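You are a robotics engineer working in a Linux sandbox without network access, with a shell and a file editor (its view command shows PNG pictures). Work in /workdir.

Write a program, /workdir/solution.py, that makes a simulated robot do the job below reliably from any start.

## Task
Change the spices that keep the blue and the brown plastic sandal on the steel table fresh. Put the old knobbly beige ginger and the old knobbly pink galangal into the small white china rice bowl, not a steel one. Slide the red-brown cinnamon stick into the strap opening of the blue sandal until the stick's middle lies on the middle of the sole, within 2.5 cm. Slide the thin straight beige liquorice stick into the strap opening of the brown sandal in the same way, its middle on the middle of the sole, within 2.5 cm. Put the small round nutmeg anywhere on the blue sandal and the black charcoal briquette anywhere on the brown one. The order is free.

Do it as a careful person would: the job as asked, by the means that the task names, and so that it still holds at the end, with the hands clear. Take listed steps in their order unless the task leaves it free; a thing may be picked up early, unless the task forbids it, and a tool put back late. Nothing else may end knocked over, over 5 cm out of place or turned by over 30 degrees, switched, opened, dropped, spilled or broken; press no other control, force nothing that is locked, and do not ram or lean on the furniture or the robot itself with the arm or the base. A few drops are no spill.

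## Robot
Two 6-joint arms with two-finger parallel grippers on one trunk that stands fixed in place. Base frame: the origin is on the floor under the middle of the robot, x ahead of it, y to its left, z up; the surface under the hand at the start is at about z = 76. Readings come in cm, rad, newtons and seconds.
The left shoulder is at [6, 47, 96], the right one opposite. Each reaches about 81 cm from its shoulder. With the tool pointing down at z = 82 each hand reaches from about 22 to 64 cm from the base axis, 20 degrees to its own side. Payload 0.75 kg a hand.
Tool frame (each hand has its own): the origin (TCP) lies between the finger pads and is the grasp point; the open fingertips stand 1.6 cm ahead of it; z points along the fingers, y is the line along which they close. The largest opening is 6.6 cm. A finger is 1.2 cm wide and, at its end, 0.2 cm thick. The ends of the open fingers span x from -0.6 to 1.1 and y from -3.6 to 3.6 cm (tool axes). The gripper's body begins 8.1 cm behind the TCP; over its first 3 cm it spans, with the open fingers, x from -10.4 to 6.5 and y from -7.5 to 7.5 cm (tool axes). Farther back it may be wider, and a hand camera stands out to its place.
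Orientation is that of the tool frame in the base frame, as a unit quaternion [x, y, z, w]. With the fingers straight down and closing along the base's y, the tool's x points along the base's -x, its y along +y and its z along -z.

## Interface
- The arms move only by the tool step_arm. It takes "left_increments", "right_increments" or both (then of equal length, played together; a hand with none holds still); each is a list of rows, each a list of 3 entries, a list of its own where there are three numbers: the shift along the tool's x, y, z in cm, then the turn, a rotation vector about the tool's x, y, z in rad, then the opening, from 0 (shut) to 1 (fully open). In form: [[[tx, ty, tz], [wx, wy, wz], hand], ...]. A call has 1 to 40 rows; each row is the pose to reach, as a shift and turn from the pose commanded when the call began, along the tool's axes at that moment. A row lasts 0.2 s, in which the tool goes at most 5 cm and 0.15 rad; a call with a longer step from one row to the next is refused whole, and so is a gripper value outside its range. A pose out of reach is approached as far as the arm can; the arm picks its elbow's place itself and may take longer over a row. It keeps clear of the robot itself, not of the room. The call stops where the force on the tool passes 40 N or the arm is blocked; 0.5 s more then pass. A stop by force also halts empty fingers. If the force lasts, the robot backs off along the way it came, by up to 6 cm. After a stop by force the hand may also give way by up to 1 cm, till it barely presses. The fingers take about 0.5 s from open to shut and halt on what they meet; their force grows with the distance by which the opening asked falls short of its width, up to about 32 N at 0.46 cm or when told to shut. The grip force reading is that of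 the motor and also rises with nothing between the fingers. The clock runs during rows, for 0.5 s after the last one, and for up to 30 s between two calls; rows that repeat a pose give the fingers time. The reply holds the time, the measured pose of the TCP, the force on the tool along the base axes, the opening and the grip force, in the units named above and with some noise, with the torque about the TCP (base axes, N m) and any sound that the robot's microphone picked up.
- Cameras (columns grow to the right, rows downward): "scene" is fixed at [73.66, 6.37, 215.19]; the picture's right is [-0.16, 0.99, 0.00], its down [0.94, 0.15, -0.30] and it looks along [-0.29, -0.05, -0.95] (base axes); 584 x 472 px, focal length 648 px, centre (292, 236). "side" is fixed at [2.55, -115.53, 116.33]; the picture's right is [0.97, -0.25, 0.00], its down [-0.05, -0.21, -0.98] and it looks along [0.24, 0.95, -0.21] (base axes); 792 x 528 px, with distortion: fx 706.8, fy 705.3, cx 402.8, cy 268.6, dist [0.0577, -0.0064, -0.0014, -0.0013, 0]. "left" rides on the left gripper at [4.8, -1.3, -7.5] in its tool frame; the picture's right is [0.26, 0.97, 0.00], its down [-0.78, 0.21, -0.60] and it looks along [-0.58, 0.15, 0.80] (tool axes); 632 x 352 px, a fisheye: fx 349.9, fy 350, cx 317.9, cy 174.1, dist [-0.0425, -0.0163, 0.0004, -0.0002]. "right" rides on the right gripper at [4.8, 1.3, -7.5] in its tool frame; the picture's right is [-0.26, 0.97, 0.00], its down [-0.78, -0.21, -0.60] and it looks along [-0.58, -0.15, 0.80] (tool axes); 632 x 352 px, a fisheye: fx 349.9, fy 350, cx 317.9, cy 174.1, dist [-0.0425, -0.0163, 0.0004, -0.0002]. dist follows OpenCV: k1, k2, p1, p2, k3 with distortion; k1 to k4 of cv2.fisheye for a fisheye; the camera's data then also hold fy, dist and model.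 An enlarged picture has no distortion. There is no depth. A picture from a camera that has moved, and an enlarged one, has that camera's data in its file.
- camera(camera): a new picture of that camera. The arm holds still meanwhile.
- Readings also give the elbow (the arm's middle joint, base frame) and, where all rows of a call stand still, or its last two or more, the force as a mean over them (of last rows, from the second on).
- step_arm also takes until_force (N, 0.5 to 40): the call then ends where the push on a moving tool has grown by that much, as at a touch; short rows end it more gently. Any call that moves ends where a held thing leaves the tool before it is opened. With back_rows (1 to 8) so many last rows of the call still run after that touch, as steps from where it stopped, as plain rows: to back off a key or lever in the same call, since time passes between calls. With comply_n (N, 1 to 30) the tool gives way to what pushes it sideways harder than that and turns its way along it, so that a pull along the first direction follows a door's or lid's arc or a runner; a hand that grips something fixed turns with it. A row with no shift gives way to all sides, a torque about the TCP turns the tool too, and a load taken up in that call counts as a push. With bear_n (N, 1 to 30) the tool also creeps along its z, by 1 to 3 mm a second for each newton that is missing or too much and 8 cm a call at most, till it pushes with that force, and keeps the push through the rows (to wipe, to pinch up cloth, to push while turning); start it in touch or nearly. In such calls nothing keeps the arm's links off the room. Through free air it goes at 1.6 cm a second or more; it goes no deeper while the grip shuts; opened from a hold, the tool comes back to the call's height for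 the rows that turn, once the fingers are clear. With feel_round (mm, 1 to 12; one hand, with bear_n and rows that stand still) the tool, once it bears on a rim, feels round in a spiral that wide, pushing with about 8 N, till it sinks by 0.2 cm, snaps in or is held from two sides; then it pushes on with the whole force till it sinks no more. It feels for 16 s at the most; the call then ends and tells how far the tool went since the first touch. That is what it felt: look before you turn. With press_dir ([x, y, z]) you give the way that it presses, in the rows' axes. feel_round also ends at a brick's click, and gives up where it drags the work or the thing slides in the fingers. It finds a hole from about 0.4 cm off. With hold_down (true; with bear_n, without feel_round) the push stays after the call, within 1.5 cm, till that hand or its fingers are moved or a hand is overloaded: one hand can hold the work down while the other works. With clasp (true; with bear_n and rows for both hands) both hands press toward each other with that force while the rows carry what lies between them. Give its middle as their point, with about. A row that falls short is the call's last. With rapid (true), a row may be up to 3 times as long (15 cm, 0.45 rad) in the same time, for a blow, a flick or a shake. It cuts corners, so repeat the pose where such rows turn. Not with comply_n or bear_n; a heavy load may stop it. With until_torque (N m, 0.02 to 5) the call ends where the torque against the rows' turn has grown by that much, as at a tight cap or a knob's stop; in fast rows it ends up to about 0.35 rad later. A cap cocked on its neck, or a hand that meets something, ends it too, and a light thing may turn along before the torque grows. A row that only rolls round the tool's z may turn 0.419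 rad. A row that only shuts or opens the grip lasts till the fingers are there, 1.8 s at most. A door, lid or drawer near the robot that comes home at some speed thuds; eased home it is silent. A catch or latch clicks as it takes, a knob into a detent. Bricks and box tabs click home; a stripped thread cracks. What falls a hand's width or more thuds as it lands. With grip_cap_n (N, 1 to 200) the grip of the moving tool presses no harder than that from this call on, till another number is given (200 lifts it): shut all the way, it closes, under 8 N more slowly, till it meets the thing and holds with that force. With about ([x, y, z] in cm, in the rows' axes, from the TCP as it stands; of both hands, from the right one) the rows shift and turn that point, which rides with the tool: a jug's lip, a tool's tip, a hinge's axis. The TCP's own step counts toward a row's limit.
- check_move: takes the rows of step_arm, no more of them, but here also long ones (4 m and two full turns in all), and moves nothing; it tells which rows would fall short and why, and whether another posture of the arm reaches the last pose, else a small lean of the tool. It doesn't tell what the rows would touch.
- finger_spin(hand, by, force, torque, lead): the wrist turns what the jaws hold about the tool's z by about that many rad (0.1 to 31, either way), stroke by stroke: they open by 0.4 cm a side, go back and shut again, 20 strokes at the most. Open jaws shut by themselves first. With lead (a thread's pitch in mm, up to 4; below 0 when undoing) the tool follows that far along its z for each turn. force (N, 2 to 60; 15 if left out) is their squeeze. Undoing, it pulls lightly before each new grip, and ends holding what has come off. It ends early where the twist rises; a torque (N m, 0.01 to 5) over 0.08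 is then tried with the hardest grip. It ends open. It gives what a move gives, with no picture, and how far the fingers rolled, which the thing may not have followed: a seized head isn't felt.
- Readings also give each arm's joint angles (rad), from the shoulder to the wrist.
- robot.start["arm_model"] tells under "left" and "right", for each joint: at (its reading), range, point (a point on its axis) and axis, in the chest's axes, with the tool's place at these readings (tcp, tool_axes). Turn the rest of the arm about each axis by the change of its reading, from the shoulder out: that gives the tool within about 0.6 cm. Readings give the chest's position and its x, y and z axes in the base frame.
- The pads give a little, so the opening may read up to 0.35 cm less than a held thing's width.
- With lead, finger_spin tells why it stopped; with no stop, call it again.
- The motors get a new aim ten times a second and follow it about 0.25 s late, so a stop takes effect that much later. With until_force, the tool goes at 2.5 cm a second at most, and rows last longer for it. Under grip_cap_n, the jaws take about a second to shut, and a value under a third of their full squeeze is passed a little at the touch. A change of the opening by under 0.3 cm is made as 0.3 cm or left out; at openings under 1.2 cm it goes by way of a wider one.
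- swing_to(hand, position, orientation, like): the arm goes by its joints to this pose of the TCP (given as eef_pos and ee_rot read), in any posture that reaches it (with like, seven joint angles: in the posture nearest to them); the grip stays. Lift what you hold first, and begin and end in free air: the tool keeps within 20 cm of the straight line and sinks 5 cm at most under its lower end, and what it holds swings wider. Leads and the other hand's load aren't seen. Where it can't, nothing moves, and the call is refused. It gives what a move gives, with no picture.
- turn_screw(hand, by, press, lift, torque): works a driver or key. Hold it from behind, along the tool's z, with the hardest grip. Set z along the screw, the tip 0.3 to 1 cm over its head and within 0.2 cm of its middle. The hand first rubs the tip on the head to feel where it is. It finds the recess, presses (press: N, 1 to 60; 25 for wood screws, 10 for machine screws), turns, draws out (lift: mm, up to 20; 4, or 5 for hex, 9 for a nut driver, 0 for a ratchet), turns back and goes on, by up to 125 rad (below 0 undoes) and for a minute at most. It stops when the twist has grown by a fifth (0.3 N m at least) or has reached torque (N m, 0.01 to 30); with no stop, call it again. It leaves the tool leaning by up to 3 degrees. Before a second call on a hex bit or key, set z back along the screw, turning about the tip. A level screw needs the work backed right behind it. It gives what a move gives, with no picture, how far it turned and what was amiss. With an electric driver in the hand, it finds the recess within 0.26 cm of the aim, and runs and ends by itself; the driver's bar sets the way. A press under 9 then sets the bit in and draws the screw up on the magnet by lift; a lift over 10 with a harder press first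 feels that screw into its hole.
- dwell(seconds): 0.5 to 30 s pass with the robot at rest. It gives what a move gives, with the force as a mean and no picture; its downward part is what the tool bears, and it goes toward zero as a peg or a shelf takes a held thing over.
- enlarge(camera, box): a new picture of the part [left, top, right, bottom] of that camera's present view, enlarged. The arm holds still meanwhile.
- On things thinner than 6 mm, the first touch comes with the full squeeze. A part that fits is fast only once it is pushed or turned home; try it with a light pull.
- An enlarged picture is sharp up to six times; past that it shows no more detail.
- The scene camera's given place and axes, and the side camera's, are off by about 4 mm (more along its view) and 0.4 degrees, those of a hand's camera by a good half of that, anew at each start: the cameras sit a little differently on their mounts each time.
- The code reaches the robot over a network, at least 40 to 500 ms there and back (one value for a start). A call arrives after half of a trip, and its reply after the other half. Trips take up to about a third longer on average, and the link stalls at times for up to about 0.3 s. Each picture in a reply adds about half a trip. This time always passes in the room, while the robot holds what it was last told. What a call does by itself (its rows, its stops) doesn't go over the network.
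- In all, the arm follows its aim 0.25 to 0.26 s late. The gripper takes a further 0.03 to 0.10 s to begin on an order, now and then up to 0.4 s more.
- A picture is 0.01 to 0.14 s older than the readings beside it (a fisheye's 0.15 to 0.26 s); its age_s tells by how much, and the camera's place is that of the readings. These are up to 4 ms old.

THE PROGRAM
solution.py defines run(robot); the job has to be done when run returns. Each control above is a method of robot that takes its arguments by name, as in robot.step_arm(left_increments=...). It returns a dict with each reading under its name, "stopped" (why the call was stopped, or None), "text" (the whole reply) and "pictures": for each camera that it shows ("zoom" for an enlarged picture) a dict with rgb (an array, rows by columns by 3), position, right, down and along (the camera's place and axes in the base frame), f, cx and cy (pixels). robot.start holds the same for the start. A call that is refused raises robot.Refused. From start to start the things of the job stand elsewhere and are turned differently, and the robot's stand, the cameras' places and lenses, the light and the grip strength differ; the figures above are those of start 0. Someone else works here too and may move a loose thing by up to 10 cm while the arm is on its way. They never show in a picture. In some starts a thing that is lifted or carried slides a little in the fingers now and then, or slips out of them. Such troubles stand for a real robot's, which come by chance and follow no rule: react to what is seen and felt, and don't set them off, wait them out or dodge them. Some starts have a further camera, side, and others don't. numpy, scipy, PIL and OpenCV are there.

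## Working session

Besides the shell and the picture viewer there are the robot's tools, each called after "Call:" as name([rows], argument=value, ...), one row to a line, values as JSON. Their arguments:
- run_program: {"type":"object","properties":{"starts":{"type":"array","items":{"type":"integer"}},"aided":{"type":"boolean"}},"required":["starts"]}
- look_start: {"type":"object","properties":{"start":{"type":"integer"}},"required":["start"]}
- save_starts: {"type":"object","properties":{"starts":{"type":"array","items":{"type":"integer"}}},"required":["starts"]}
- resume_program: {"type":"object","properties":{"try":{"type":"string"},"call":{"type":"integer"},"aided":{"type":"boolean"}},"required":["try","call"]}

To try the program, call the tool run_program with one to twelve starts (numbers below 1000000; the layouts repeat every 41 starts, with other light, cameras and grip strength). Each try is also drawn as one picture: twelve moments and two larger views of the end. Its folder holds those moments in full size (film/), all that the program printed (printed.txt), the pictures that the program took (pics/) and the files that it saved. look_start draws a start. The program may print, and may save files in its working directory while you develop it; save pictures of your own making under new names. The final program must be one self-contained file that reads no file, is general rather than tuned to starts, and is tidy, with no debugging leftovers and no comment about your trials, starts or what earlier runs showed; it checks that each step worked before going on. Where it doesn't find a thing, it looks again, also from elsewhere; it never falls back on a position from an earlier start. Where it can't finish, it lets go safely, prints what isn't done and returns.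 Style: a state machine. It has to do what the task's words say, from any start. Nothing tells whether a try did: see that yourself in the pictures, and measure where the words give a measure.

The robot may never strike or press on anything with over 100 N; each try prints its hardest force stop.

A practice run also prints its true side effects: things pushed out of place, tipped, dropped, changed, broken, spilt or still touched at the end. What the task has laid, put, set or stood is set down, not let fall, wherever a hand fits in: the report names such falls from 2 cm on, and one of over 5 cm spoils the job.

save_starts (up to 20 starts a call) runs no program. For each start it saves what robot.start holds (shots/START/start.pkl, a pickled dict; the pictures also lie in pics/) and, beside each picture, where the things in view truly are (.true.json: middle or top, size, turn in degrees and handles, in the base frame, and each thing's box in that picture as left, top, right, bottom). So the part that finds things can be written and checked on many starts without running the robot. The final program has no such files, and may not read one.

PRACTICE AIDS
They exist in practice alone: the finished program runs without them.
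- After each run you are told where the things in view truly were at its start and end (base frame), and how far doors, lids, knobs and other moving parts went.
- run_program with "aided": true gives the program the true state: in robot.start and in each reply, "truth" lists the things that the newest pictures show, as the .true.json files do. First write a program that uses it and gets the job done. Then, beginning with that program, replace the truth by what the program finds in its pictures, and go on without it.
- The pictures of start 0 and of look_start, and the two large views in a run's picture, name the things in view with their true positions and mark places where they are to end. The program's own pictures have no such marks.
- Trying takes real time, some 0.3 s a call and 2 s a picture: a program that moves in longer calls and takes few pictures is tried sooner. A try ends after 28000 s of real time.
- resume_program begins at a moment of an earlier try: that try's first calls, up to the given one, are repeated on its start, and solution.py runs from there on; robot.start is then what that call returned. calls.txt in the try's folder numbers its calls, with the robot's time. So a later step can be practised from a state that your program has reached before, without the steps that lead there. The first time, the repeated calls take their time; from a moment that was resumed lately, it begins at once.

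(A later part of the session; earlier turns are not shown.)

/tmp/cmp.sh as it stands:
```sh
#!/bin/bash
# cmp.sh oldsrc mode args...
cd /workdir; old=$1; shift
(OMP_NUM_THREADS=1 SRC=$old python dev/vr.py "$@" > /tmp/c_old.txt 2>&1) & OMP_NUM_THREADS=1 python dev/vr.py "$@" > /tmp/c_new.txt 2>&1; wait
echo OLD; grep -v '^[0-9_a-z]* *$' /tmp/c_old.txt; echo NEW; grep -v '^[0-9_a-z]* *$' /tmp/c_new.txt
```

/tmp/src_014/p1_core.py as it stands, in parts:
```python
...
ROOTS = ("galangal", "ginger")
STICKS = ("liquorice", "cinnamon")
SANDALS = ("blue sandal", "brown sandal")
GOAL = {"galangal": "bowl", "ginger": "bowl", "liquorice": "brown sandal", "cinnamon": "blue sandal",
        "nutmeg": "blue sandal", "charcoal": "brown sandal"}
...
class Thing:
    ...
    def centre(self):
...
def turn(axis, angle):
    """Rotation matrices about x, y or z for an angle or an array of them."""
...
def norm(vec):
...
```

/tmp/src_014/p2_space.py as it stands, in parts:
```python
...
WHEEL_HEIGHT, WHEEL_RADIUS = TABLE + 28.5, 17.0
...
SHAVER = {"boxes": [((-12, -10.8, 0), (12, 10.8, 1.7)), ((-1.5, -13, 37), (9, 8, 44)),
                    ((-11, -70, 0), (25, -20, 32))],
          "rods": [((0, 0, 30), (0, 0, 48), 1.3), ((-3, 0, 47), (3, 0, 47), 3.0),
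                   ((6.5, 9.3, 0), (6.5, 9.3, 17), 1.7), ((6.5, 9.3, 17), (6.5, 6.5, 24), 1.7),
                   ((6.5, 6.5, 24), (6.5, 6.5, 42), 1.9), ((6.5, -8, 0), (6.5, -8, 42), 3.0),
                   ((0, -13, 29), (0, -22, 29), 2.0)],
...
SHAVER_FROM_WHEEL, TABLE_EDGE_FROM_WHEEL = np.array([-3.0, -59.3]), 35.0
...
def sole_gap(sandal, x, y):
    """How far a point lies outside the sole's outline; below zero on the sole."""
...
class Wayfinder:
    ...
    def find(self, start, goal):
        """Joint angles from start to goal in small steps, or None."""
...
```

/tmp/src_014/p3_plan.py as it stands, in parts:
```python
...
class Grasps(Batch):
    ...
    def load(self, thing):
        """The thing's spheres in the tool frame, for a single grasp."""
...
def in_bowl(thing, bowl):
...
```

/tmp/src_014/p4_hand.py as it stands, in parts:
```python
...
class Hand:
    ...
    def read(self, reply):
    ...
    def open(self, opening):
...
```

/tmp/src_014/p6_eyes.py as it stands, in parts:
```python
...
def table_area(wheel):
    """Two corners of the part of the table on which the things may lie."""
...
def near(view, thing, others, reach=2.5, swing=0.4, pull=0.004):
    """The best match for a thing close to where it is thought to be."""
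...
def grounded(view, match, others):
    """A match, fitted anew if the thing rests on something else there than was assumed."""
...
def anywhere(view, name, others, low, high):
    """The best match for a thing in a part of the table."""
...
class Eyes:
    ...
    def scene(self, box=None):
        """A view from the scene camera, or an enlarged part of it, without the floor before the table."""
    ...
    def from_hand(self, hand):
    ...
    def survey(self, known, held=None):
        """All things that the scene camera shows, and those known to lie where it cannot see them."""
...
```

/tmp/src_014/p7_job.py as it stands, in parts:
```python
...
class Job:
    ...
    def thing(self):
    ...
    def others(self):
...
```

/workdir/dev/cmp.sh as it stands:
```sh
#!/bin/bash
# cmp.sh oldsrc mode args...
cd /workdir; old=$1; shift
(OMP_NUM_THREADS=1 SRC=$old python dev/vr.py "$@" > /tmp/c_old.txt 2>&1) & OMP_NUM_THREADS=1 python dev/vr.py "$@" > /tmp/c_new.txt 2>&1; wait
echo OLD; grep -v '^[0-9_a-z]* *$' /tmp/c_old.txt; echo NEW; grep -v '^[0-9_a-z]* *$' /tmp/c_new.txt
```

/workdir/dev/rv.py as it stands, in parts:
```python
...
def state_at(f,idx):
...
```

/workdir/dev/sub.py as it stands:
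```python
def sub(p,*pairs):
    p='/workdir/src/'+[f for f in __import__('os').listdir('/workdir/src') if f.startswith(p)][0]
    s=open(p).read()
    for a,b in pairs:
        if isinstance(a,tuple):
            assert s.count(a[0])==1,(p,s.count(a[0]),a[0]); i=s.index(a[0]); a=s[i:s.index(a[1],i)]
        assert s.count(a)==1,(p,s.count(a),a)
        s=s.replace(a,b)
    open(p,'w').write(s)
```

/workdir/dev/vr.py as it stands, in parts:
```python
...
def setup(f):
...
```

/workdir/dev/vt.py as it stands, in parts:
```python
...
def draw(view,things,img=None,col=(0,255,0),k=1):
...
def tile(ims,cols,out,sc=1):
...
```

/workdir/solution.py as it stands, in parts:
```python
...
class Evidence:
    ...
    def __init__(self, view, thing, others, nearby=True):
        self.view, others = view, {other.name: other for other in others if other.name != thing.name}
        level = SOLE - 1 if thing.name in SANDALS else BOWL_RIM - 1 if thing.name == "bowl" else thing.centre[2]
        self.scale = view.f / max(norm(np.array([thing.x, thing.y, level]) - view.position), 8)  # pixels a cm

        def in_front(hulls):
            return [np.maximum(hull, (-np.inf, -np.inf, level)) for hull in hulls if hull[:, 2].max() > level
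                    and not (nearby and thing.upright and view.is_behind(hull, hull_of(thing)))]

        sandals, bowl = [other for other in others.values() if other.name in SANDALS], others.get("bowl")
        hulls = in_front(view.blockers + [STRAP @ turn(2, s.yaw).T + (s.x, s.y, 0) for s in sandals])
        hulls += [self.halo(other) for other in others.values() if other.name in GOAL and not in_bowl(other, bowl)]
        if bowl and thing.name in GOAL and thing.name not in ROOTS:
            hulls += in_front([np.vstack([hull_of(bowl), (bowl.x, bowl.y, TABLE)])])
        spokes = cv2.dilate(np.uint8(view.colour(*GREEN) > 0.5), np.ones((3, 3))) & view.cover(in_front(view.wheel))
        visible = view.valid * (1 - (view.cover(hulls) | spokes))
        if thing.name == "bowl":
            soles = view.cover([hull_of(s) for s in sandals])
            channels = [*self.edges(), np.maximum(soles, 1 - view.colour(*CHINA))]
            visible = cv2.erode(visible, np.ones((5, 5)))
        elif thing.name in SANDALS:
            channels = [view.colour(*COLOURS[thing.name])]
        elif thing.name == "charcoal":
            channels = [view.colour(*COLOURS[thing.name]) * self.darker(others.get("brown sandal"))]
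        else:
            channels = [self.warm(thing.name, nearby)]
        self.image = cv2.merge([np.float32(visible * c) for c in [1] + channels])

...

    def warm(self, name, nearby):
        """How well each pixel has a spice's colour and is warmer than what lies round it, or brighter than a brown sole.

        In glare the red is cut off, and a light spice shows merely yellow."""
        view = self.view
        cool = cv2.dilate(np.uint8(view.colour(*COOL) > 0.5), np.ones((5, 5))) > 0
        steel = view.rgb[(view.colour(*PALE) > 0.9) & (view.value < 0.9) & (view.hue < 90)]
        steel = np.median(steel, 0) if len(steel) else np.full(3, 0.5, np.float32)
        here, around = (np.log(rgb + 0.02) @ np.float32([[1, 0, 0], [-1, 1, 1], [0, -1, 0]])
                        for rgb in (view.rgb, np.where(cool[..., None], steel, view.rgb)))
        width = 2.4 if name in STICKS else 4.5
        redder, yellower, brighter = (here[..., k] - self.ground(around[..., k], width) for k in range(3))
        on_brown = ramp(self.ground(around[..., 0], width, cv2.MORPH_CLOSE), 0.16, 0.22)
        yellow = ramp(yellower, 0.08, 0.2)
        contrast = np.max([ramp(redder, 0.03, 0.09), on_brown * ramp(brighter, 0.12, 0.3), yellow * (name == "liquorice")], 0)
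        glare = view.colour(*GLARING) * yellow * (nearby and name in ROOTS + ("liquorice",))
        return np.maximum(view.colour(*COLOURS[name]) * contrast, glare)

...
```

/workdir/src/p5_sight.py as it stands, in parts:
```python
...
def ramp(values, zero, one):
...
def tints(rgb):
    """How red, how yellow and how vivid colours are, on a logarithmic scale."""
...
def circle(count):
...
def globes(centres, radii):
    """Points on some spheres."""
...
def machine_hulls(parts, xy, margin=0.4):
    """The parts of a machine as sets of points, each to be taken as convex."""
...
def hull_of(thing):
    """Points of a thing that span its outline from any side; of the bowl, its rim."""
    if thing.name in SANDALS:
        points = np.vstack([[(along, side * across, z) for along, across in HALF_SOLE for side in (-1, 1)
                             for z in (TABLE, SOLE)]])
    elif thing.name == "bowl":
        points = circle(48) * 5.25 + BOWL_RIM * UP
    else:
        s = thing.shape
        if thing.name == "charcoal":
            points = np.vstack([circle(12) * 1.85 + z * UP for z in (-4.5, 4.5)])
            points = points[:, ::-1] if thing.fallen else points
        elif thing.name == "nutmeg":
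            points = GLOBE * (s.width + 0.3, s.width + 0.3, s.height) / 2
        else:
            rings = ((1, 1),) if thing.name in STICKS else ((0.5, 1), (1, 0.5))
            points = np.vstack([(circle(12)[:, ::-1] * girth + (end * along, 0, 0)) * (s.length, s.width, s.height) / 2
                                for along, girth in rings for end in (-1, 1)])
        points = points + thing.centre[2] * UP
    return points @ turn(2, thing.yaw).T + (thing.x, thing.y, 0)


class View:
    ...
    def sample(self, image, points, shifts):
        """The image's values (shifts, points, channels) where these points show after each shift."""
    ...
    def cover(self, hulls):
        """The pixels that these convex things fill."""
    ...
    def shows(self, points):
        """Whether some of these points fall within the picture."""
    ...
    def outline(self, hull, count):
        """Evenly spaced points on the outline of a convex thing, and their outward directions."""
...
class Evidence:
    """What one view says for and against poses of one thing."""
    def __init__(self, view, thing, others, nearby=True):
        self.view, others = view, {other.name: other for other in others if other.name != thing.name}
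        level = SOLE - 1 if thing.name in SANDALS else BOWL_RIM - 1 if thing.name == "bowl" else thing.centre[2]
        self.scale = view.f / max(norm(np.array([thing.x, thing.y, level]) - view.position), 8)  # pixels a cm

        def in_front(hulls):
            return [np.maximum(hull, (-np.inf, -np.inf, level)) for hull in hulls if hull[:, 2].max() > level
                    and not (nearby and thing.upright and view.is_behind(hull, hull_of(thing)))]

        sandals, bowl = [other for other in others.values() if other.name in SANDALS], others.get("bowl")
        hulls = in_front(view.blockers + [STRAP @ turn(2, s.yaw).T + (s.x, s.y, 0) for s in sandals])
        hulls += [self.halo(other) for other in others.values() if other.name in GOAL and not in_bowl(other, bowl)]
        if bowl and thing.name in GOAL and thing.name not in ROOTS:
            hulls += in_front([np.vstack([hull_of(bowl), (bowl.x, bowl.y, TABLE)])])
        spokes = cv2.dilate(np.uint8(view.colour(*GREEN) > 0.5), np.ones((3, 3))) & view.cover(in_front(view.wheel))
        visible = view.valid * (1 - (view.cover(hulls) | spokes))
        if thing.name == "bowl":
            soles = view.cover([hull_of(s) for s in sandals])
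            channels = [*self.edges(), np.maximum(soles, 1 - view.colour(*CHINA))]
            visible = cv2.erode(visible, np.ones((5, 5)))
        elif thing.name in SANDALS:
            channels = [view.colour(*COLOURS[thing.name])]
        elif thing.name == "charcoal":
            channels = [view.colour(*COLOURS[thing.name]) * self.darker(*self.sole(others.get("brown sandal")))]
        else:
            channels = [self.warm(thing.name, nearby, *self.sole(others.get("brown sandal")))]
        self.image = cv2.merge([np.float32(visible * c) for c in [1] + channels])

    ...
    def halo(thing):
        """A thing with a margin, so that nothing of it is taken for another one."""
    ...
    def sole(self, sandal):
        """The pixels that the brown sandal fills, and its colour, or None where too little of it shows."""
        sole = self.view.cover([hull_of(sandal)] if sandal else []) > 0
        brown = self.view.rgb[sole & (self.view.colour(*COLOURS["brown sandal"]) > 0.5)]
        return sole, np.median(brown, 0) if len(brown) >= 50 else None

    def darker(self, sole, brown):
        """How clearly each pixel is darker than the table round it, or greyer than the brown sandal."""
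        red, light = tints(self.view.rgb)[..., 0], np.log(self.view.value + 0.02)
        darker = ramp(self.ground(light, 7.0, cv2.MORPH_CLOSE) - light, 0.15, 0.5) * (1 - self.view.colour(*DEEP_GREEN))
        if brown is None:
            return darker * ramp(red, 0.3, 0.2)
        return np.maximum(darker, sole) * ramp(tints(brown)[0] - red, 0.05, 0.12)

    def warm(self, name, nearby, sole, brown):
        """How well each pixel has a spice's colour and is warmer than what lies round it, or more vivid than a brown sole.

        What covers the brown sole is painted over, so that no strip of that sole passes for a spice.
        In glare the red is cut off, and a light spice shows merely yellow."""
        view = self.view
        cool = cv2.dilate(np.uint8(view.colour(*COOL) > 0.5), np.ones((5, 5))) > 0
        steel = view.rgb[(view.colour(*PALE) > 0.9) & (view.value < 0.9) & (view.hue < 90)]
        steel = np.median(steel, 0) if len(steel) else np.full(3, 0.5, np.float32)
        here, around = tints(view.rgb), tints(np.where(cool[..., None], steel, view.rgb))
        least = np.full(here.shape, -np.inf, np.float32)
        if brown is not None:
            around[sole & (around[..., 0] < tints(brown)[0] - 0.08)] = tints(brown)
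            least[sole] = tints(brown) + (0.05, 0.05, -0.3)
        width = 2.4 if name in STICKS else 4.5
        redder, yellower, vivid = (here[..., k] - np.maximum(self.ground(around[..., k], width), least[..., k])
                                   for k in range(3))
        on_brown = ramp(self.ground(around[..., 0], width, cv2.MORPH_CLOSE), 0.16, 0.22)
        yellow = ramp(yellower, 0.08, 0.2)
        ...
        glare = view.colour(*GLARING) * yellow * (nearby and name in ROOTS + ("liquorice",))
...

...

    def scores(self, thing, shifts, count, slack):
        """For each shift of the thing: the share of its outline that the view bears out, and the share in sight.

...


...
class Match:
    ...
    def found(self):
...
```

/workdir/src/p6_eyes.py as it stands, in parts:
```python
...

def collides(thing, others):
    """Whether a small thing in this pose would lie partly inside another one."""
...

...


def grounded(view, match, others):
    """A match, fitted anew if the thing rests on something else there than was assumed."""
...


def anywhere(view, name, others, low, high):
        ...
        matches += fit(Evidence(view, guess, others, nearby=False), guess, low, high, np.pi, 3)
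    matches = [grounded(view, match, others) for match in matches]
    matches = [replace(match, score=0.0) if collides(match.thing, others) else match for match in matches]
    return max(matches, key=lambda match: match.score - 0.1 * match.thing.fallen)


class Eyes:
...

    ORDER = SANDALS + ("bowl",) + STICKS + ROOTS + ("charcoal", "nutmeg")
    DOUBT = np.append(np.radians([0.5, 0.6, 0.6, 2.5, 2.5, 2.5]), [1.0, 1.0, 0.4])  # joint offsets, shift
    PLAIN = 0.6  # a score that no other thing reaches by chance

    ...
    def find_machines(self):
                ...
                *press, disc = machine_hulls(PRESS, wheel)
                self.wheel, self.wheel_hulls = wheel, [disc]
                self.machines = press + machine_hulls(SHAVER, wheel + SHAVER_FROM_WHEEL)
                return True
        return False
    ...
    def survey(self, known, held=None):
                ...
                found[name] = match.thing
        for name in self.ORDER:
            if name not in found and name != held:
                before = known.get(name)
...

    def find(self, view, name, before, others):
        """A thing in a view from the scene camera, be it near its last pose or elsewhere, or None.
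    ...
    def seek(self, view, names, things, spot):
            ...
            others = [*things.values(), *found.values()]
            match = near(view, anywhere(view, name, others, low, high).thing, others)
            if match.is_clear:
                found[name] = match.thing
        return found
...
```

View /workdir/view/a.png

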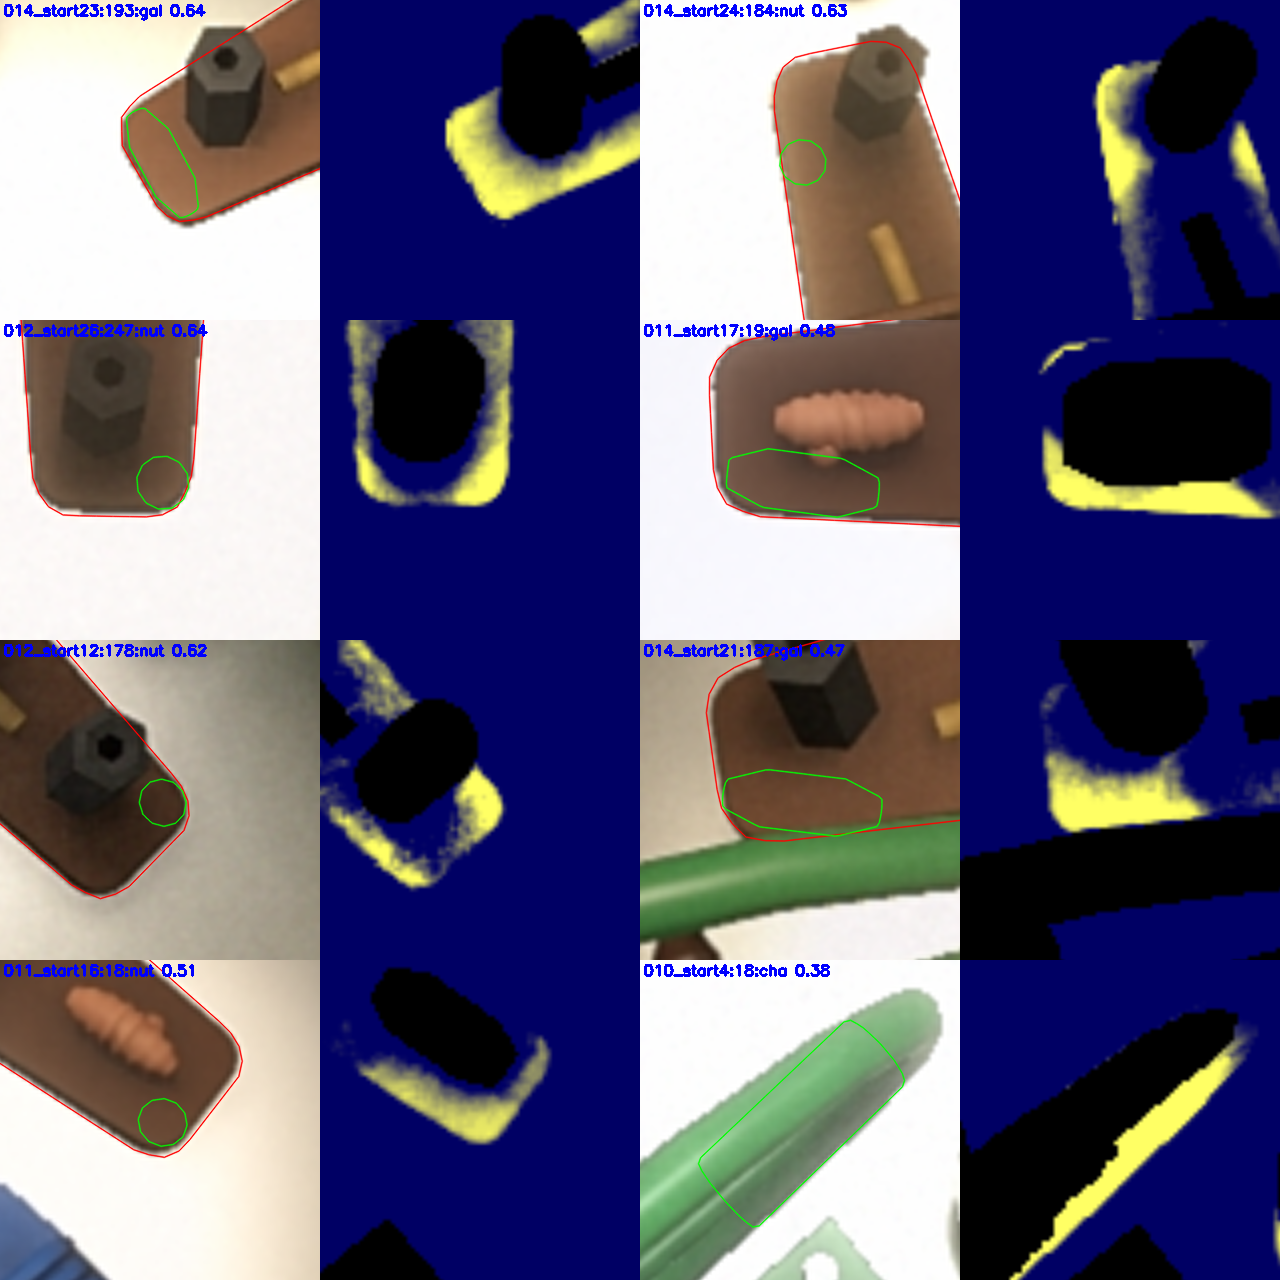

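```bash
cd /workdir; cat > /tmp/st.py <<'E'
import sys
args=sys.argv[1:]; sys.argv=['x','none']
exec(open('/workdir/dev/vr.py').read())
R={}
for f in args:
    k=0
    for d,eyes,hands,T,K in setup(f):
        c=d['args']['camera']
        if 'brown sandal' not in K or d['state'] not in('SURVEY','AIM','CONFIRM','CALIBRATE'): continue
        if c=='scene':
            k+=1
            if k%3!=2: continue
        v=eyes.scene() if c=='scene' else eyes.from_hand(hands[c]); s=K['brown sandal']
        if not v.shows(hull_of(s)): continue
        E=Evidence(v,s,K.values()); sole,brown=E.sole(s)
        if brown is None: continue
        t=tints(v.rgb)-tints(brown); t=np.dstack([t,np.log(v.rgb[...,1]+.02)-np.log(brown[1]+.02)])
        free=cv2.erode(np.uint8(sole&(E.image[...,0]>.9)&(v.cover([Evidence.halo(x) for n,x in T.items() if n in GOAL])==0)),np.ones((int(E.scale*.7)|1,)*2))>0
        kind='scene' if c=='scene' else 'hand'
        if free.sum()>200: R.setdefault((kind,'sole'),[]).append(np.percentile(t[free],95,0))
        for n in('galangal','liquorice'):
            if n in K and sole_gap(s,*K[n].xy)<0 and sole_gap(T['brown sandal'],*T[n].xy)<0 and norm(K[n].xy-T[n].xy)<1.5:
                m=near(v,K[n],K.values(),1.5)
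                if m.seen>.3 and m.quality>.5:
                    ins=(v.cover([hull_of(m.thing)])>0)&(Evidence(v,m.thing,K.values()).image[...,0]>.9)
                    R.setdefault((kind,n),[]).append(np.percentile(t[ins],35,0))
for k,v in sorted(R.items()):
    print(k,len(v)); 
    for j,nm in enumerate(('red','yellow','vivid','bright')): print('   ',nm,np.percentile(np.array(v)[:,j],[0,3,10,50,90,97,100]))
E
python /tmp/st.py runs/01[0-4]_*
```

```text
('hand', 'galangal') 90
    red [-0.19 -0.13 -0.1  -0.01  0.04  0.07  0.09]
    yellow [-0.1  -0.09 -0.07 -0.02  0.04  0.06  0.13]
    vivid [0.03 0.05 0.18 0.41 0.54 0.68 1.33]
    bright [0.01 0.05 0.27 0.42 0.55 0.62 1.08]
('hand', 'liquorice') 38
    red [-0.19 -0.19 -0.17 -0.15 -0.11 -0.07 -0.06]
    yellow [0.16 0.18 0.18 0.24 0.28 0.29 0.31]
    vivid [-0.09 -0.05  0.09  0.24  0.39  0.49  0.59]
    bright [-0.01 -0.    0.1   0.3   0.51  0.53  0.55]
('hand', 'sole') 350
    red [-0.01  0.01  0.01  0.04  0.09  0.16  0.33]
    yellow [0.   0.01 0.02 0.05 0.13 0.2  0.31]
    vivid [-0.05  0.02  0.04  0.15  0.46  0.85  1.43]
    bright [-0.02  0.03  0.06  0.18  0.54  0.91  1.45]
('scene', 'galangal') 10
    red [0.05 0.05 0.05 0.09 0.16 0.16 0.16]
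    yellow [0.02 0.02 0.03 0.05 0.09 0.09 0.09]
    vivid [0.12 0.19 0.35 0.48 0.57 0.58 0.58]
    bright [-0.13 -0.07  0.09  0.28  0.46  0.52  0.55]
('scene', 'liquorice') 59
    red [-0.15 -0.14 -0.13 -0.1  -0.05 -0.04 -0.02]
    yellow [0.14 0.18 0.18 0.2  0.22 0.23 0.23]
    vivid [0.13 0.18 0.19 0.29 0.39 0.42 0.47]
    bright [0.03 0.05 0.09 0.31 0.38 0.41 0.42]
('scene', 'sole') 138
    red [0.02 0.02 0.03 0.07 0.13 0.15 0.22]
    yellow [0.03 0.03 0.04 0.09 0.19 0.23 0.4 ]
    vivid [0.03 0.04 0.06 0.1  0.25 0.3  0.46]
    bright [0.09 0.1  0.15 0.27 0.4  0.56 0.73]
```

```bash
cd /workdir; python - <<'E'
exec(open('/workdir/dev/sub.py').read())
sub('p5',
('''        if thing.name == "bowl":
            soles =''','''        self.brown_sole, self.brown = self.sole(others.get("brown sandal"))
        if thing.name == "bowl":
            soles ='''),
('self.darker(*self.sole(others.get("brown sandal")))','self.darker()'),
('self.warm(thing.name, nearby, *self.sole(others.get("brown sandal")))','self.warm(thing.name, nearby)'),
('def darker(self, sole, brown):','def darker(self):'),
('''        if brown is None:
            return darker * ramp(red, 0.3, 0.2)
        return np.maximum(darker, sole) * ramp(tints(brown)[0] - red, 0.05, 0.12)
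''','''        if self.brown is None:
            return darker * ramp(red, 0.3, 0.2)
        return np.maximum(darker, self.brown_sole) * ramp(self.brown[0] - red, 0.05, 0.12)
'''),
('def warm(self, name, nearby, sole, brown):','def warm(self, name, nearby):'),
('''        if brown is not None:
            around[sole & (around[..., 0] < tints(brown)[0] - 0.08)] = tints(brown)
            least[sole] = tints(brown) + (0.05, 0.05, -0.3)
''','''        if self.brown is not None:
            around[self.brown_sole & (around[..., 0] < self.brown[0] - 0.08)] = self.brown
            least[self.brown_sole] = self.brown + (0.05, 0.05, -0.3)
'''),
('fills, and its colour, or None','fills, and its tints, or None'),
('return sole, np.median(brown, 0) if','return sole, tints(np.median(brown, 0)) if'),
('''    def scores(self, thing, shifts, count, slack):''','''    def crispness(self, thing):
        """How sharply the colour changes across most of an outline; the brown sole's own edge does not count."""
        points, normals = self.view.outline(hull_of(thing), 48)
        sole = cv2.erode(np.uint8(self.brown_sole), np.ones((int(1.2 * self.scale) | 1,) * 2))
        inner, outer, (seen, on_sole) = (
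            self.view.sample(image, points + reach * normals, np.zeros((1, 2)))[0].T for image, reach in
            ((self.view.rgb, -0.4), (self.view.rgb, 0.6), (cv2.merge([self.image[..., 0], np.float32(sole)]), 0.6)))
        middle = self.view.sample(np.float32(self.brown_sole), thing.centre[None], np.zeros((1, 2))).item()
        steps = np.abs(np.log((inner + 0.02) / (outer + 0.02))).max(0)[(seen > 0.9) & (on_sole >= middle)]
        return np.median(steps) if len(steps) > 4 else 0.0

    def scores(self, thing, shifts, count, slack):'''))
E
cat > /tmp/cr.py <<'E'
import sys
args=sys.argv[1:]; sys.argv=['x','none']
exec(open('/workdir/dev/vr.py').read())
R={}
for f in args:
    k=0
    L=[1 for d in pickle.load(open(f+'/log.pkl','rb')) if d['state']=='SURVEY' and d['call']=='camera']
    for d,eyes,hands,T,K in setup(f):
        if d['state']=='SURVEY' and d['args']['camera']=='scene':
            k+=1
            if k not in (2,5,len(L)): continue
            F=eyes.survey(K); v=eyes.scene(); valid=v.valid.copy()
            for n in GOAL:
                if n not in F: continue
                o=[t for q,t in F.items() if q!=n]; v.valid=valid
                if norm(F[n].xy-T[n].xy)<1.5 and not in_bowl(F[n],F.get('bowl')):
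                    m=near(v,F[n],o)
                    if m.found: R.setdefault((n,'true',sole_gap(F['brown sandal'],*F[n].xy)<0),[]).append((Evidence(v,m.thing,o).crispness(m.thing),f[5:],d['index'],m.score))
                v.valid=valid*(1-cv2.dilate(v.cover([Evidence.halo(F[n]),Evidence.halo(T[n])]),np.ones((3,3))))
                m=anywhere(v,n,o,*table_area(eyes.wheel))
                if m.found: R.setdefault((n,'false',sole_gap(F['brown sandal'],*m.thing.xy)<0),[]).append((Evidence(v,m.thing,o).crispness(m.thing),f[5:],d['index'],m.score))
for k,v in sorted(R.items()):
    v=sorted(v,reverse=k[1]=='false'); print(k,len(v),'median %.2f'%np.median([x[0] for x in v]),' '.join('%.2f(%s:%d %.2f)'%x for x in v[:4]))
E
(OMP_NUM_THREADS=1 python /tmp/cr.py runs/01[012]_* > /tmp/a.txt 2>&1 &) ; OMP_NUM_THREADS=1 python /tmp/cr.py runs/01[34]_* ; sleep 20; cat /tmp/a.txt
```

```text
('charcoal', 'false', np.False_) 4 median 0.79 0.97(014_start21:187 0.47) 0.79(014_start21:19 0.34) 0.78(014_start21:104 0.36) 0.30(013_start19:81 0.22)
('charcoal', 'true', np.False_) 24 median 1.19 0.92(014_start21:104 0.47) 0.95(013_start7:18 0.97) 0.97(013_start7:93 0.97) 0.97(014_start21:19 0.44)
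('charcoal', 'true', np.True_) 11 median 0.47 0.28(014_start20:272 0.81) 0.30(013_start7:175 0.80) 0.31(014_start22:171 0.52) 0.42(013_start19:180 0.74)
('cinnamon', 'true', np.False_) 36 median 0.84 0.51(014_start21:104 0.95) 0.56(014_start21:19 0.96) 0.63(014_start20:96 0.92) 0.63(013_start8:97 0.81)
('galangal', 'false', np.True_) 3 median 0.08 0.12(014_start21:187 0.47) 0.08(014_start24:184 0.52) 0.06(014_start23:193 0.63)
('galangal', 'true', np.True_) 11 median 0.54 0.40(014_start22:18 0.95) 0.44(013_start18:20 0.94) 0.50(014_start23:18 0.90) 0.54(014_start16:18 0.96)
('ginger', 'false', np.False_) 3 median 0.35 0.37(014_start24:99 0.66) 0.35(014_start24:19 0.66) 0.35(014_start24:184 0.67)
('ginger', 'true', np.False_) 14 median 0.82 0.61(014_start24:19 0.79) 0.66(014_start16:97 0.80) 0.70(014_start22:18 0.79) 0.73(014_start23:18 0.76)
('liquorice', 'true', np.False_) 17 median 0.78 0.31(014_start21:19 0.90) 0.62(014_start23:18 0.94) 0.63(014_start24:19 0.96) 0.65(013_start18:20 0.87)
('liquorice', 'true', np.True_) 17 median 0.66 0.44(014_start22:171 0.40) 0.48(014_start22:92 0.59) 0.53(013_start18:216 0.56) 0.63(014_start16:237 0.57)
('nutmeg', 'false', np.False_) 1 median 1.07 1.07(014_start16:97 0.28)
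('nutmeg', 'false', np.True_) 4 median 0.08 0.08(014_start21:187 0.49) 0.08(014_start16:18 0.52) 0.08(014_start24:184 0.63) 0.05(014_start23:193 0.52)
('nutmeg', 'true', np.False_) 36 median 0.98 0.48(014_start23:93 0.92) 0.49(014_start23:18 0.93) 0.72(013_start18:98 0.82) 0.73(014_start16:237 0.80)
```

```bash
cd /workdir; cat /tmp/a.txt; grep -n "crispness" src/*.py
```

```text
('charcoal', 'false', np.False_) 15 median 0.32 0.97(012_start12:100 0.31) 0.96(012_start12:19 0.30) 0.96(012_start12:178 0.30) 0.79(010_start4:18 0.38)
('charcoal', 'false', np.True_) 2 median 0.02 0.04(011_start17:165 0.32) 0.00(012_start14:199 0.35)
('charcoal', 'true', np.False_) 28 median 1.19 0.80(010_start4:101 0.64) 0.80(010_start4:18 0.64) 0.85(011_start11:19 0.60) 0.85(011_start11:89 0.59)
('charcoal', 'true', np.True_) 11 median 0.32 0.28(011_start3:224 0.83) 0.31(012_start26:247 0.77) 0.31(012_start6:205 0.98) 0.32(010_start0:296 0.79)
('cinnamon', 'true', np.False_) 37 median 0.87 0.53(011_start11:89 0.95) 0.53(011_start11:19 0.95) 0.68(012_start14:18 0.85) 0.69(012_start14:90 0.84)
('galangal', 'false', np.True_) 1 median 0.03 0.03(011_start17:19 0.51)
('galangal', 'true', np.True_) 13 median 0.47 0.32(011_start11:19 0.95) 0.38(010_start1:19 0.93) 0.40(011_start15:18 0.94) 0.41(012_start26:19 0.95)
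('ginger', 'true', np.False_) 16 median 0.82 0.55(010_start1:19 0.79) 0.73(012_start12:19 0.68) 0.75(011_start11:19 0.74) 0.79(010_start2:19 0.72)
('liquorice', 'true', np.False_) 19 median 0.85 0.32(010_start1:19 0.80) 0.54(012_start14:18 0.93) 0.54(012_start14:90 0.93) 0.61(010_start4:101 0.93)
('liquorice', 'true', np.True_) 20 median 0.58 0.41(010_start2:181 0.29) 0.41(011_start15:187 0.41) 0.43(011_start11:89 0.34) 0.44(011_start15:101 0.46)
('nutmeg', 'false', np.False_) 3 median 1.17 1.22(012_start12:100 0.31) 1.17(012_start12:19 0.27) 1.05(011_start16:72 0.29)
('nutmeg', 'false', np.True_) 5 median 0.08 0.19(012_start12:178 0.62) 0.13(012_start6:205 0.52) 0.08(011_start16:18 0.51) 0.08(012_start26:247 0.64)
('nutmeg', 'true', np.False_) 38 median 1.03 0.68(012_start14:199 0.73) 0.73(012_start14:90 0.89) 0.74(012_start14:18 0.89) 0.74(011_start16:278 0.81)
src/p5_sight.py:273:    def crispness(self, thing):
```

```bash
cd /workdir; python - <<'E'
exec(open('/workdir/dev/sub.py').read())
sub('p6',
('''    matches = [grounded(view, match, others) for match in matches]
    matches = [replace(match, score=0.0) if collides(match.thing, others) else match for match in matches]
    return max(matches, key=lambda match: match.score - 0.1 * match.thing.fallen)
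''','''    matches = sorted((grounded(view, match, others) for match in matches), key=lambda m: 0.1 * m.thing.fallen - m.score)
    return next((m for m in matches if is_plausible(view, m.thing, others)), replace(matches[0], score=0.0))
'''),
(('def collides(thing, others):','def grounded('),'''def is_plausible(view, thing, others):
    """Whether a small thing in this pose has a sharp outline, as shading has not, and lies inside no other one."""
    def balls(t):
        return t.centre + t.balls()[:, :3] @ turn(2, t.yaw).T, t.balls()[:, 3]

    if thing.name not in GOAL or any(other.name == "bowl" and in_bowl(thing, other) for other in others):
        return True
    centres, radii = balls(thing)
    collides = any(np.any(norm(centres[:, None] - c) < radii[:, None] + r - 0.9)
                   for c, r in (balls(other) for other in others if other.name in GOAL and other.name != thing.name))
    return not collides and Evidence(view, thing, others).crispness(thing) > 0.2


'''),
('PLAIN = 0.6 ','PLAIN = 0.7 '),
('''                self.wheel, self.wheel_hulls = wheel, [disc]
                self.machines = press + machine_hulls(SHAVER, wheel + SHAVER_FROM_WHEEL)
''','''                rim = np.roll(circle(24), 2, 1) * WHEEL_RADIUS + (*wheel, WHEEL_HEIGHT)
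                self.wheel, self.wheel_hulls = wheel, [disc]
                self.machines = press + machine_hulls(SHAVER, wheel + SHAVER_FROM_WHEEL)
                self.machines += [globes(ends, 1.1) for ends in zip(rim, np.roll(rim, 1, 0))]
'''),
('''            match = near(view, anywhere(view, name, others, low, high).thing, others)
            if match.is_clear:
''','''            match = near(view, anywhere(view, name, others, low, high).thing, others)
            if match.is_clear and is_plausible(view, match.thing, others):
'''))
E
python - <<'E'
import sys
__name__='x'
exec(open('/workdir/dev/rv.py').read())
ims=[]
for f,idx in (('014_start21',187),('010_start4',18),('014_start21',166),('010_start0',245)):
    d,eyes,hands,K,T,v=state_at('/workdir/runs/'+f,idx)
    m=v.cover(eyes.machines[-24:]); img=draw(v,[],k=1); c,_=cv2.findContours(m,cv2.RETR_LIST,cv2.CHAIN_APPROX_NONE); cv2.drawContours(img,c,-1,(0,0,255),1); ims.append(img)
tile(ims,2,'/workdir/view/a.png',.8)
E
```

```text
(no output)
```

View /workdir/view/a.png

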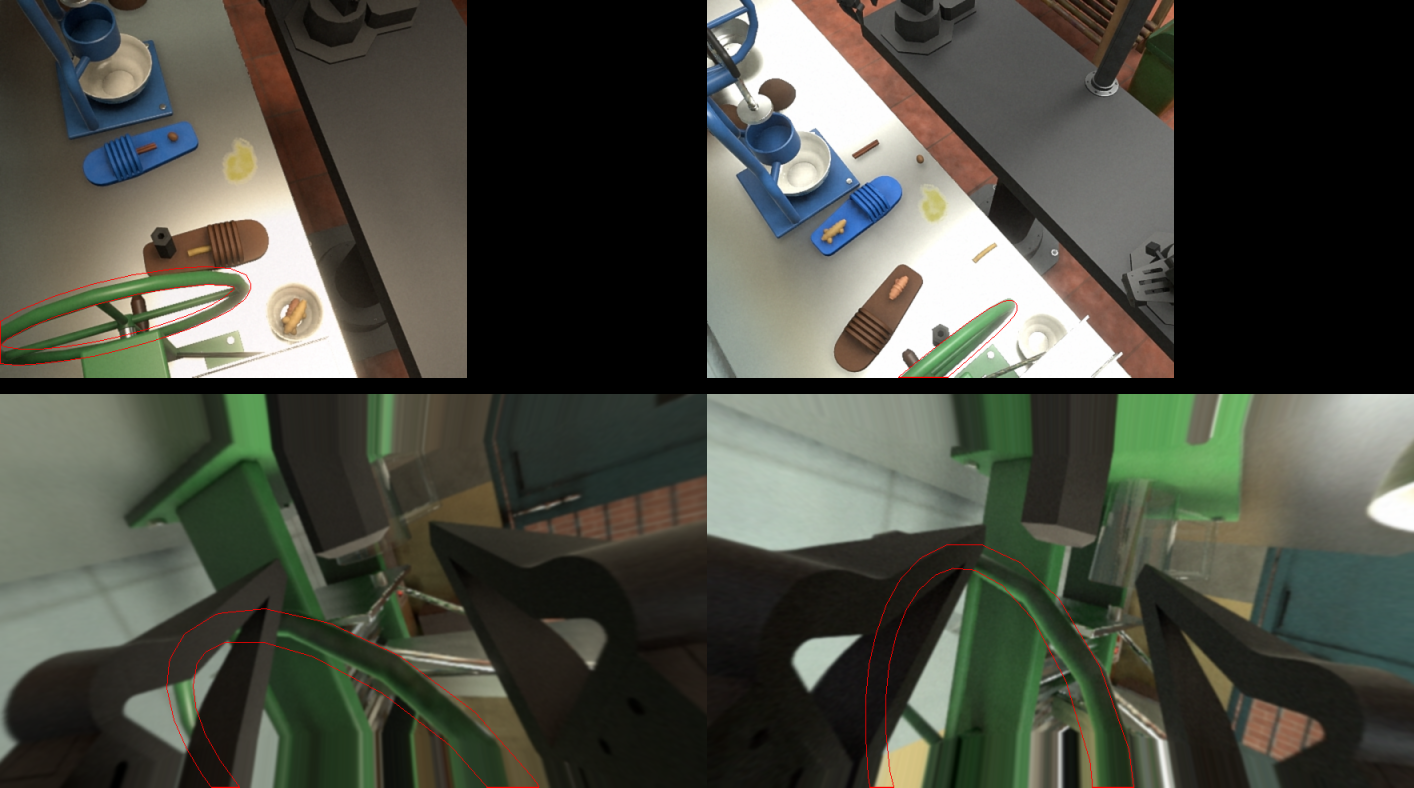

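```bash
cd /workdir; ls shots | tr '\n' ' '; time dev/cmp.sh /tmp/src_014 starts 0 31; time dev/cmp.sh /tmp/src_014 surveys runs/01[0-4]_*
```

```text
0 1 10 11 12 13 14 15 16 17 18 19 2 20 21 22 23 24 25 26 27 28 29 3 30 4 5 6 7 8 9 OLD
0  gin:1.6/2 gal:1.6/1 cin:none liq:1.6/0 nut:1.8/0 cha:none bro:1.6/0
4  liq:none
5  liq:none
9  nut:none
10  cha:none
11  bow:none
13  liq:none
15  nut:none
16  liq:none
19  gal:none
20  bow:none
23  gin:none gal:1.7/6 liq:19.9/1 nut:16.1/0
24  gal:1.6/2
25  bow:none cin:none
26  cin:1.7/0 nut:1.5/0 cha:none
30  bow:none
NEW
0  gin:1.6/2 gal:1.6/1 cin:none liq:1.6/0 nut:1.8/0 cha:none bro:1.6/0
4  liq:none
5  liq:none
9  nut:none
10  cha:none
11  bow:none
13  gin:14.2/10 liq:15.3/0
15  nut:none
16  gin:none liq:33.8/11
19  gal:none
20  bow:none
23  gin:none liq:19.7/0 nut:16.0/0
24  gal:1.6/2
25  bow:none gal:25.5/6 cin:25.5/0
26  cin:1.7/0 nut:1.5/0 cha:none
30  bow:none
OLD
010_start0  [7 gin:1.6/0 gal:1.6/1 cin:1.7/0 liq:1.6/0 nut:1.8/0 bro:1.6/0] [19 gin:1.6/0 gal:1.6/1 cin:1.8/0 liq:1.6/0 nut:1.8/0] [46 gin:1.6/1 cin:1.8/0 liq:1.6/0 nut:1.8/0 blu:1.6/0 bro:1.7/0] [61 gin:1.7/0 bow:1.5/0 cin:1.8/0 liq:1.6/0 nut:1.8/0 blu:1.6/0 bro:1.7/0] [88 gin:1.6/1 cin:1.7/0 liq:1.6/0 nut:1.8/0 bro:1.6/0] [114 cin:1.7/0 liq:1.6/0 nut:1.8/0 bro:1.6/0] [143 bow:1.5/0 cin:1.8/0 liq:1.6/4 nut:1.8/0 blu:1.6/0] [173 cin:1.5/0 liq:1.6/2 nut:1.8/0 blu:1.6/0 bro:1.7/0] [206 liq:1.6/1 nut:1.8/0 bro:1.6/0] [235 bow:1.5/0 liq:1.6/4 nut:1.7/0 cha:1.5/0 bro:1.7/0] [242 liq:1.6/2 nut:1.6/0 bro:1.7/0] [249 liq:1.6/5 nut:1.6/0 bro:1.7/0] [255 liq:1.6/3 nut:1.6/0] [261 liq:1.6/8 nut:1.7/0 cha:1.5/0] [268 liq:1.6/3 nut:1.6/0 bro:1.8/0] [296 liq:1.6/4 nut:1.6/0 bro:1.7/0]
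010_start4  [227 gal:notinbowl] [241 gal:notinbowl] [258 gal:notinbowl] [264 gal:notinbowl] [277 gal:notinbowl]
012_start26  [7 cin:1.7/0 nut:1.5/0] [19 cin:1.7/0 nut:1.6/0] [31 cin:1.7/0 nut:1.6/0] [61 cin:1.7/0 nut:1.6/0] [86 cin:1.7/0 nut:1.6/0] [117 cin:1.7/0 nut:1.6/0] [150 cin:1.7/0 nut:1.6/0] [183 nut:1.6/0]
014_start20  [174 gal:notinbowl] [181 gal:notinbowl] [196 gal:notinbowl] [203 gal:notinbowl] [220 gal:notinbowl] [240 gal:notinbowl] [257 gal:notinbowl] [272 gal:notinbowl]
014_start21  [187 gal:notinbowl]
014_start24  [7 gal:1.7/2 blu:none] [19 gal:1.6/2] [99 liq:1.6/2] [130 liq:1.5/1] [159 liq:1.5/2] [184 liq:1.5/1]
NEW
010_start0  [7 gin:1.6/0 bow:1.5/0 gal:1.6/1 cin:1.7/0 liq:1.6/0 nut:1.8/0 cha:1.5/0 bro:1.6/0] [19 gin:1.6/0 bow:1.5/0 gal:1.6/1 cin:1.8/0 liq:1.6/0 nut:1.8/0] [46 gin:1.6/1 bow:1.5/0 cin:1.8/0 liq:1.6/0 nut:1.8/0 blu:1.6/0 bro:1.7/0] [61 gin:1.7/0 bow:1.5/0 cin:1.8/0 liq:1.6/0 nut:1.8/0 cha:1.6/0 blu:1.6/0 bro:1.7/0] [88 gin:1.6/1 bow:1.5/0 cin:1.7/0 liq:1.6/0 nut:1.8/0 bro:1.6/0] [114 cin:1.7/0 liq:1.6/0 nut:1.8/0 bro:1.6/0] [143 bow:1.5/0 cin:1.8/0 liq:1.6/6 nut:1.8/0 blu:1.6/0] [173 bow:1.5/0 cin:1.5/0 liq:1.6/5 nut:1.8/0 blu:1.6/0 bro:1.7/0] [206 bow:1.5/0 liq:1.6/5 nut:1.8/0 bro:1.6/0] [235 bow:1.5/0 liq:1.5/4 nut:1.7/0 cha:1.6/0 bro:1.7/0] [242 bow:1.5/0 liq:1.5/4 nut:1.6/0 cha:1.5/0 bro:1.7/0] [249 bow:1.5/0 liq:1.6/5 nut:1.6/0 bro:1.7/0] [255 bow:1.5/0 liq:1.6/3 nut:1.6/0] [261 bow:1.5/0 liq:1.6/3 nut:1.7/0 cha:1.5/0] [268 liq:1.6/4 nut:1.6/0 bro:1.8/0] [296 bow:1.5/0 liq:1.6/4 nut:1.6/0 bro:1.7/0]
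010_start4  [264 gal:notinbowl] [277 gal:notinbowl]
012_start26  [7 cin:1.6/0 nut:1.5/0] [19 cin:1.6/0] [31 cin:1.6/0] [61 cin:1.6/0] [86 cin:1.6/0] [117 cin:1.6/0] [150 cin:1.6/0]
014_start20  [181 gal:none] [196 gal:none] [203 gal:none] [220 gal:none] [240 gal:none] [257 gal:none] [272 gal:none]
014_start24  [7 gal:1.6/1 blu:none] [19 gal:1.6/1] [99 liq:1.6/2] [130 liq:1.5/1] [159 liq:1.6/2] [184 liq:1.5/1]
real	3m0.857s
user	5m19.425s
sys	0m2.317s

real	5m15.946s
user	9m38.388s
sys	0m4.417s
```

```bash
cd /workdir; python - <<'E'
exec(open('/workdir/dev/sub.py').read())
sub('p6',
(('''        for name in self.ORDER:
            if name not in found and name != held:''','    def find(self, view, name'),
'''        for group in (self.LARGE, self.SMALL):
            sought = [name for name in group if name not in found and name != held]
            if group is self.SMALL and len(sought) > 1:  # the plainest first, lest a hidden one be taken for it
                sought.sort(key=lambda name: -anywhere(view, name, found.values(), *table_area(self.wheel)).score)
            for name in sought:
                before = known.get(name)
                if before and "bowl" in found and in_bowl(before, known.get("bowl")):
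                    x, y = before.xy + found["bowl"].xy - known["bowl"].xy
                    before = replace(before, x=x, y=y)
                thing = self.find(view, name, before, found)
                if thing:
                    found[name] = thing
        return found

'''),
('''    ORDER = SANDALS + ("bowl",) + STICKS + ROOTS + ("charcoal", "nutmeg")
''','''    LARGE, SMALL = SANDALS + ("bowl",), STICKS + ROOTS + ("charcoal", "nutmeg")
    ORDER = LARGE + SMALL
'''))
E
(OMP_NUM_THREADS=1 timeout 500 python dev/vr.py starts 0 16 > /tmp/a.txt 2>&1 &); OMP_NUM_THREADS=1 timeout 500 python dev/vr.py starts 16 31; sleep 15; cat /tmp/a.txt
```

```text
19  gal:none
20  bow:none
23  gin:none liq:none nut:17.4/0
24  gal:1.6/2
25  bow:none
26  cin:1.7/0 nut:1.5/0 cha:none
30  bow:none
0  gin:1.6/2 gal:1.6/1 cin:1.7/1 liq:1.6/0 nut:1.8/0 cha:none bro:1.6/0
1  cin:none nut:11.6/0
4  liq:none
5  liq:none
9  nut:none
10  cha:none
11  bow:none
15  cin:2.9/0 nut:7.3/0
```

```bash
cd /workdir; python - <<'E'
exec(open('/workdir/dev/sub.py').read())
sub('p6',
('''        for group in (self.LARGE, self.SMALL):
            sought = [name for name in group if name not in found and name != held]
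            if group is self.SMALL and len(sought) > 1:  # the plainest first, lest a hidden one be taken for it
''','''        for group in self.GROUPS:
            sought = [name for name in group if name not in found and name != held]
            if len(sought) > 1:
'''),
('''    LARGE, SMALL = SANDALS + ("bowl",), STICKS + ROOTS + ("charcoal", "nutmeg")
    ORDER = LARGE + SMALL
''','''    # Things are sought in this order, and among those of one group, which look alike, the plainest first.
    GROUPS = (SANDALS[:1], SANDALS[1:], ("bowl",), STICKS + ROOTS, ("charcoal",), ("nutmeg",))
    ORDER = sum(GROUPS, ())
'''))
E
(OMP_NUM_THREADS=1 timeout 500 python dev/vr.py starts 0 16 > /tmp/a.txt 2>&1 &); OMP_NUM_THREADS=1 timeout 500 python dev/vr.py starts 16 31; sleep 15; cat /tmp/a.txt
```

```text
19  gal:none
20  bow:none
23  liq:none nut:none
24  gal:1.6/2
25  bow:none
26  cin:1.7/0 nut:1.5/0 cha:none
30  bow:none
0  gin:1.6/2 gal:1.6/1 cin:1.7/1 liq:1.6/0 nut:1.8/0 cha:none bro:1.6/0
4  liq:none
5  liq:none
9  nut:none
10  cha:none
11  bow:none
15  nut:none
```

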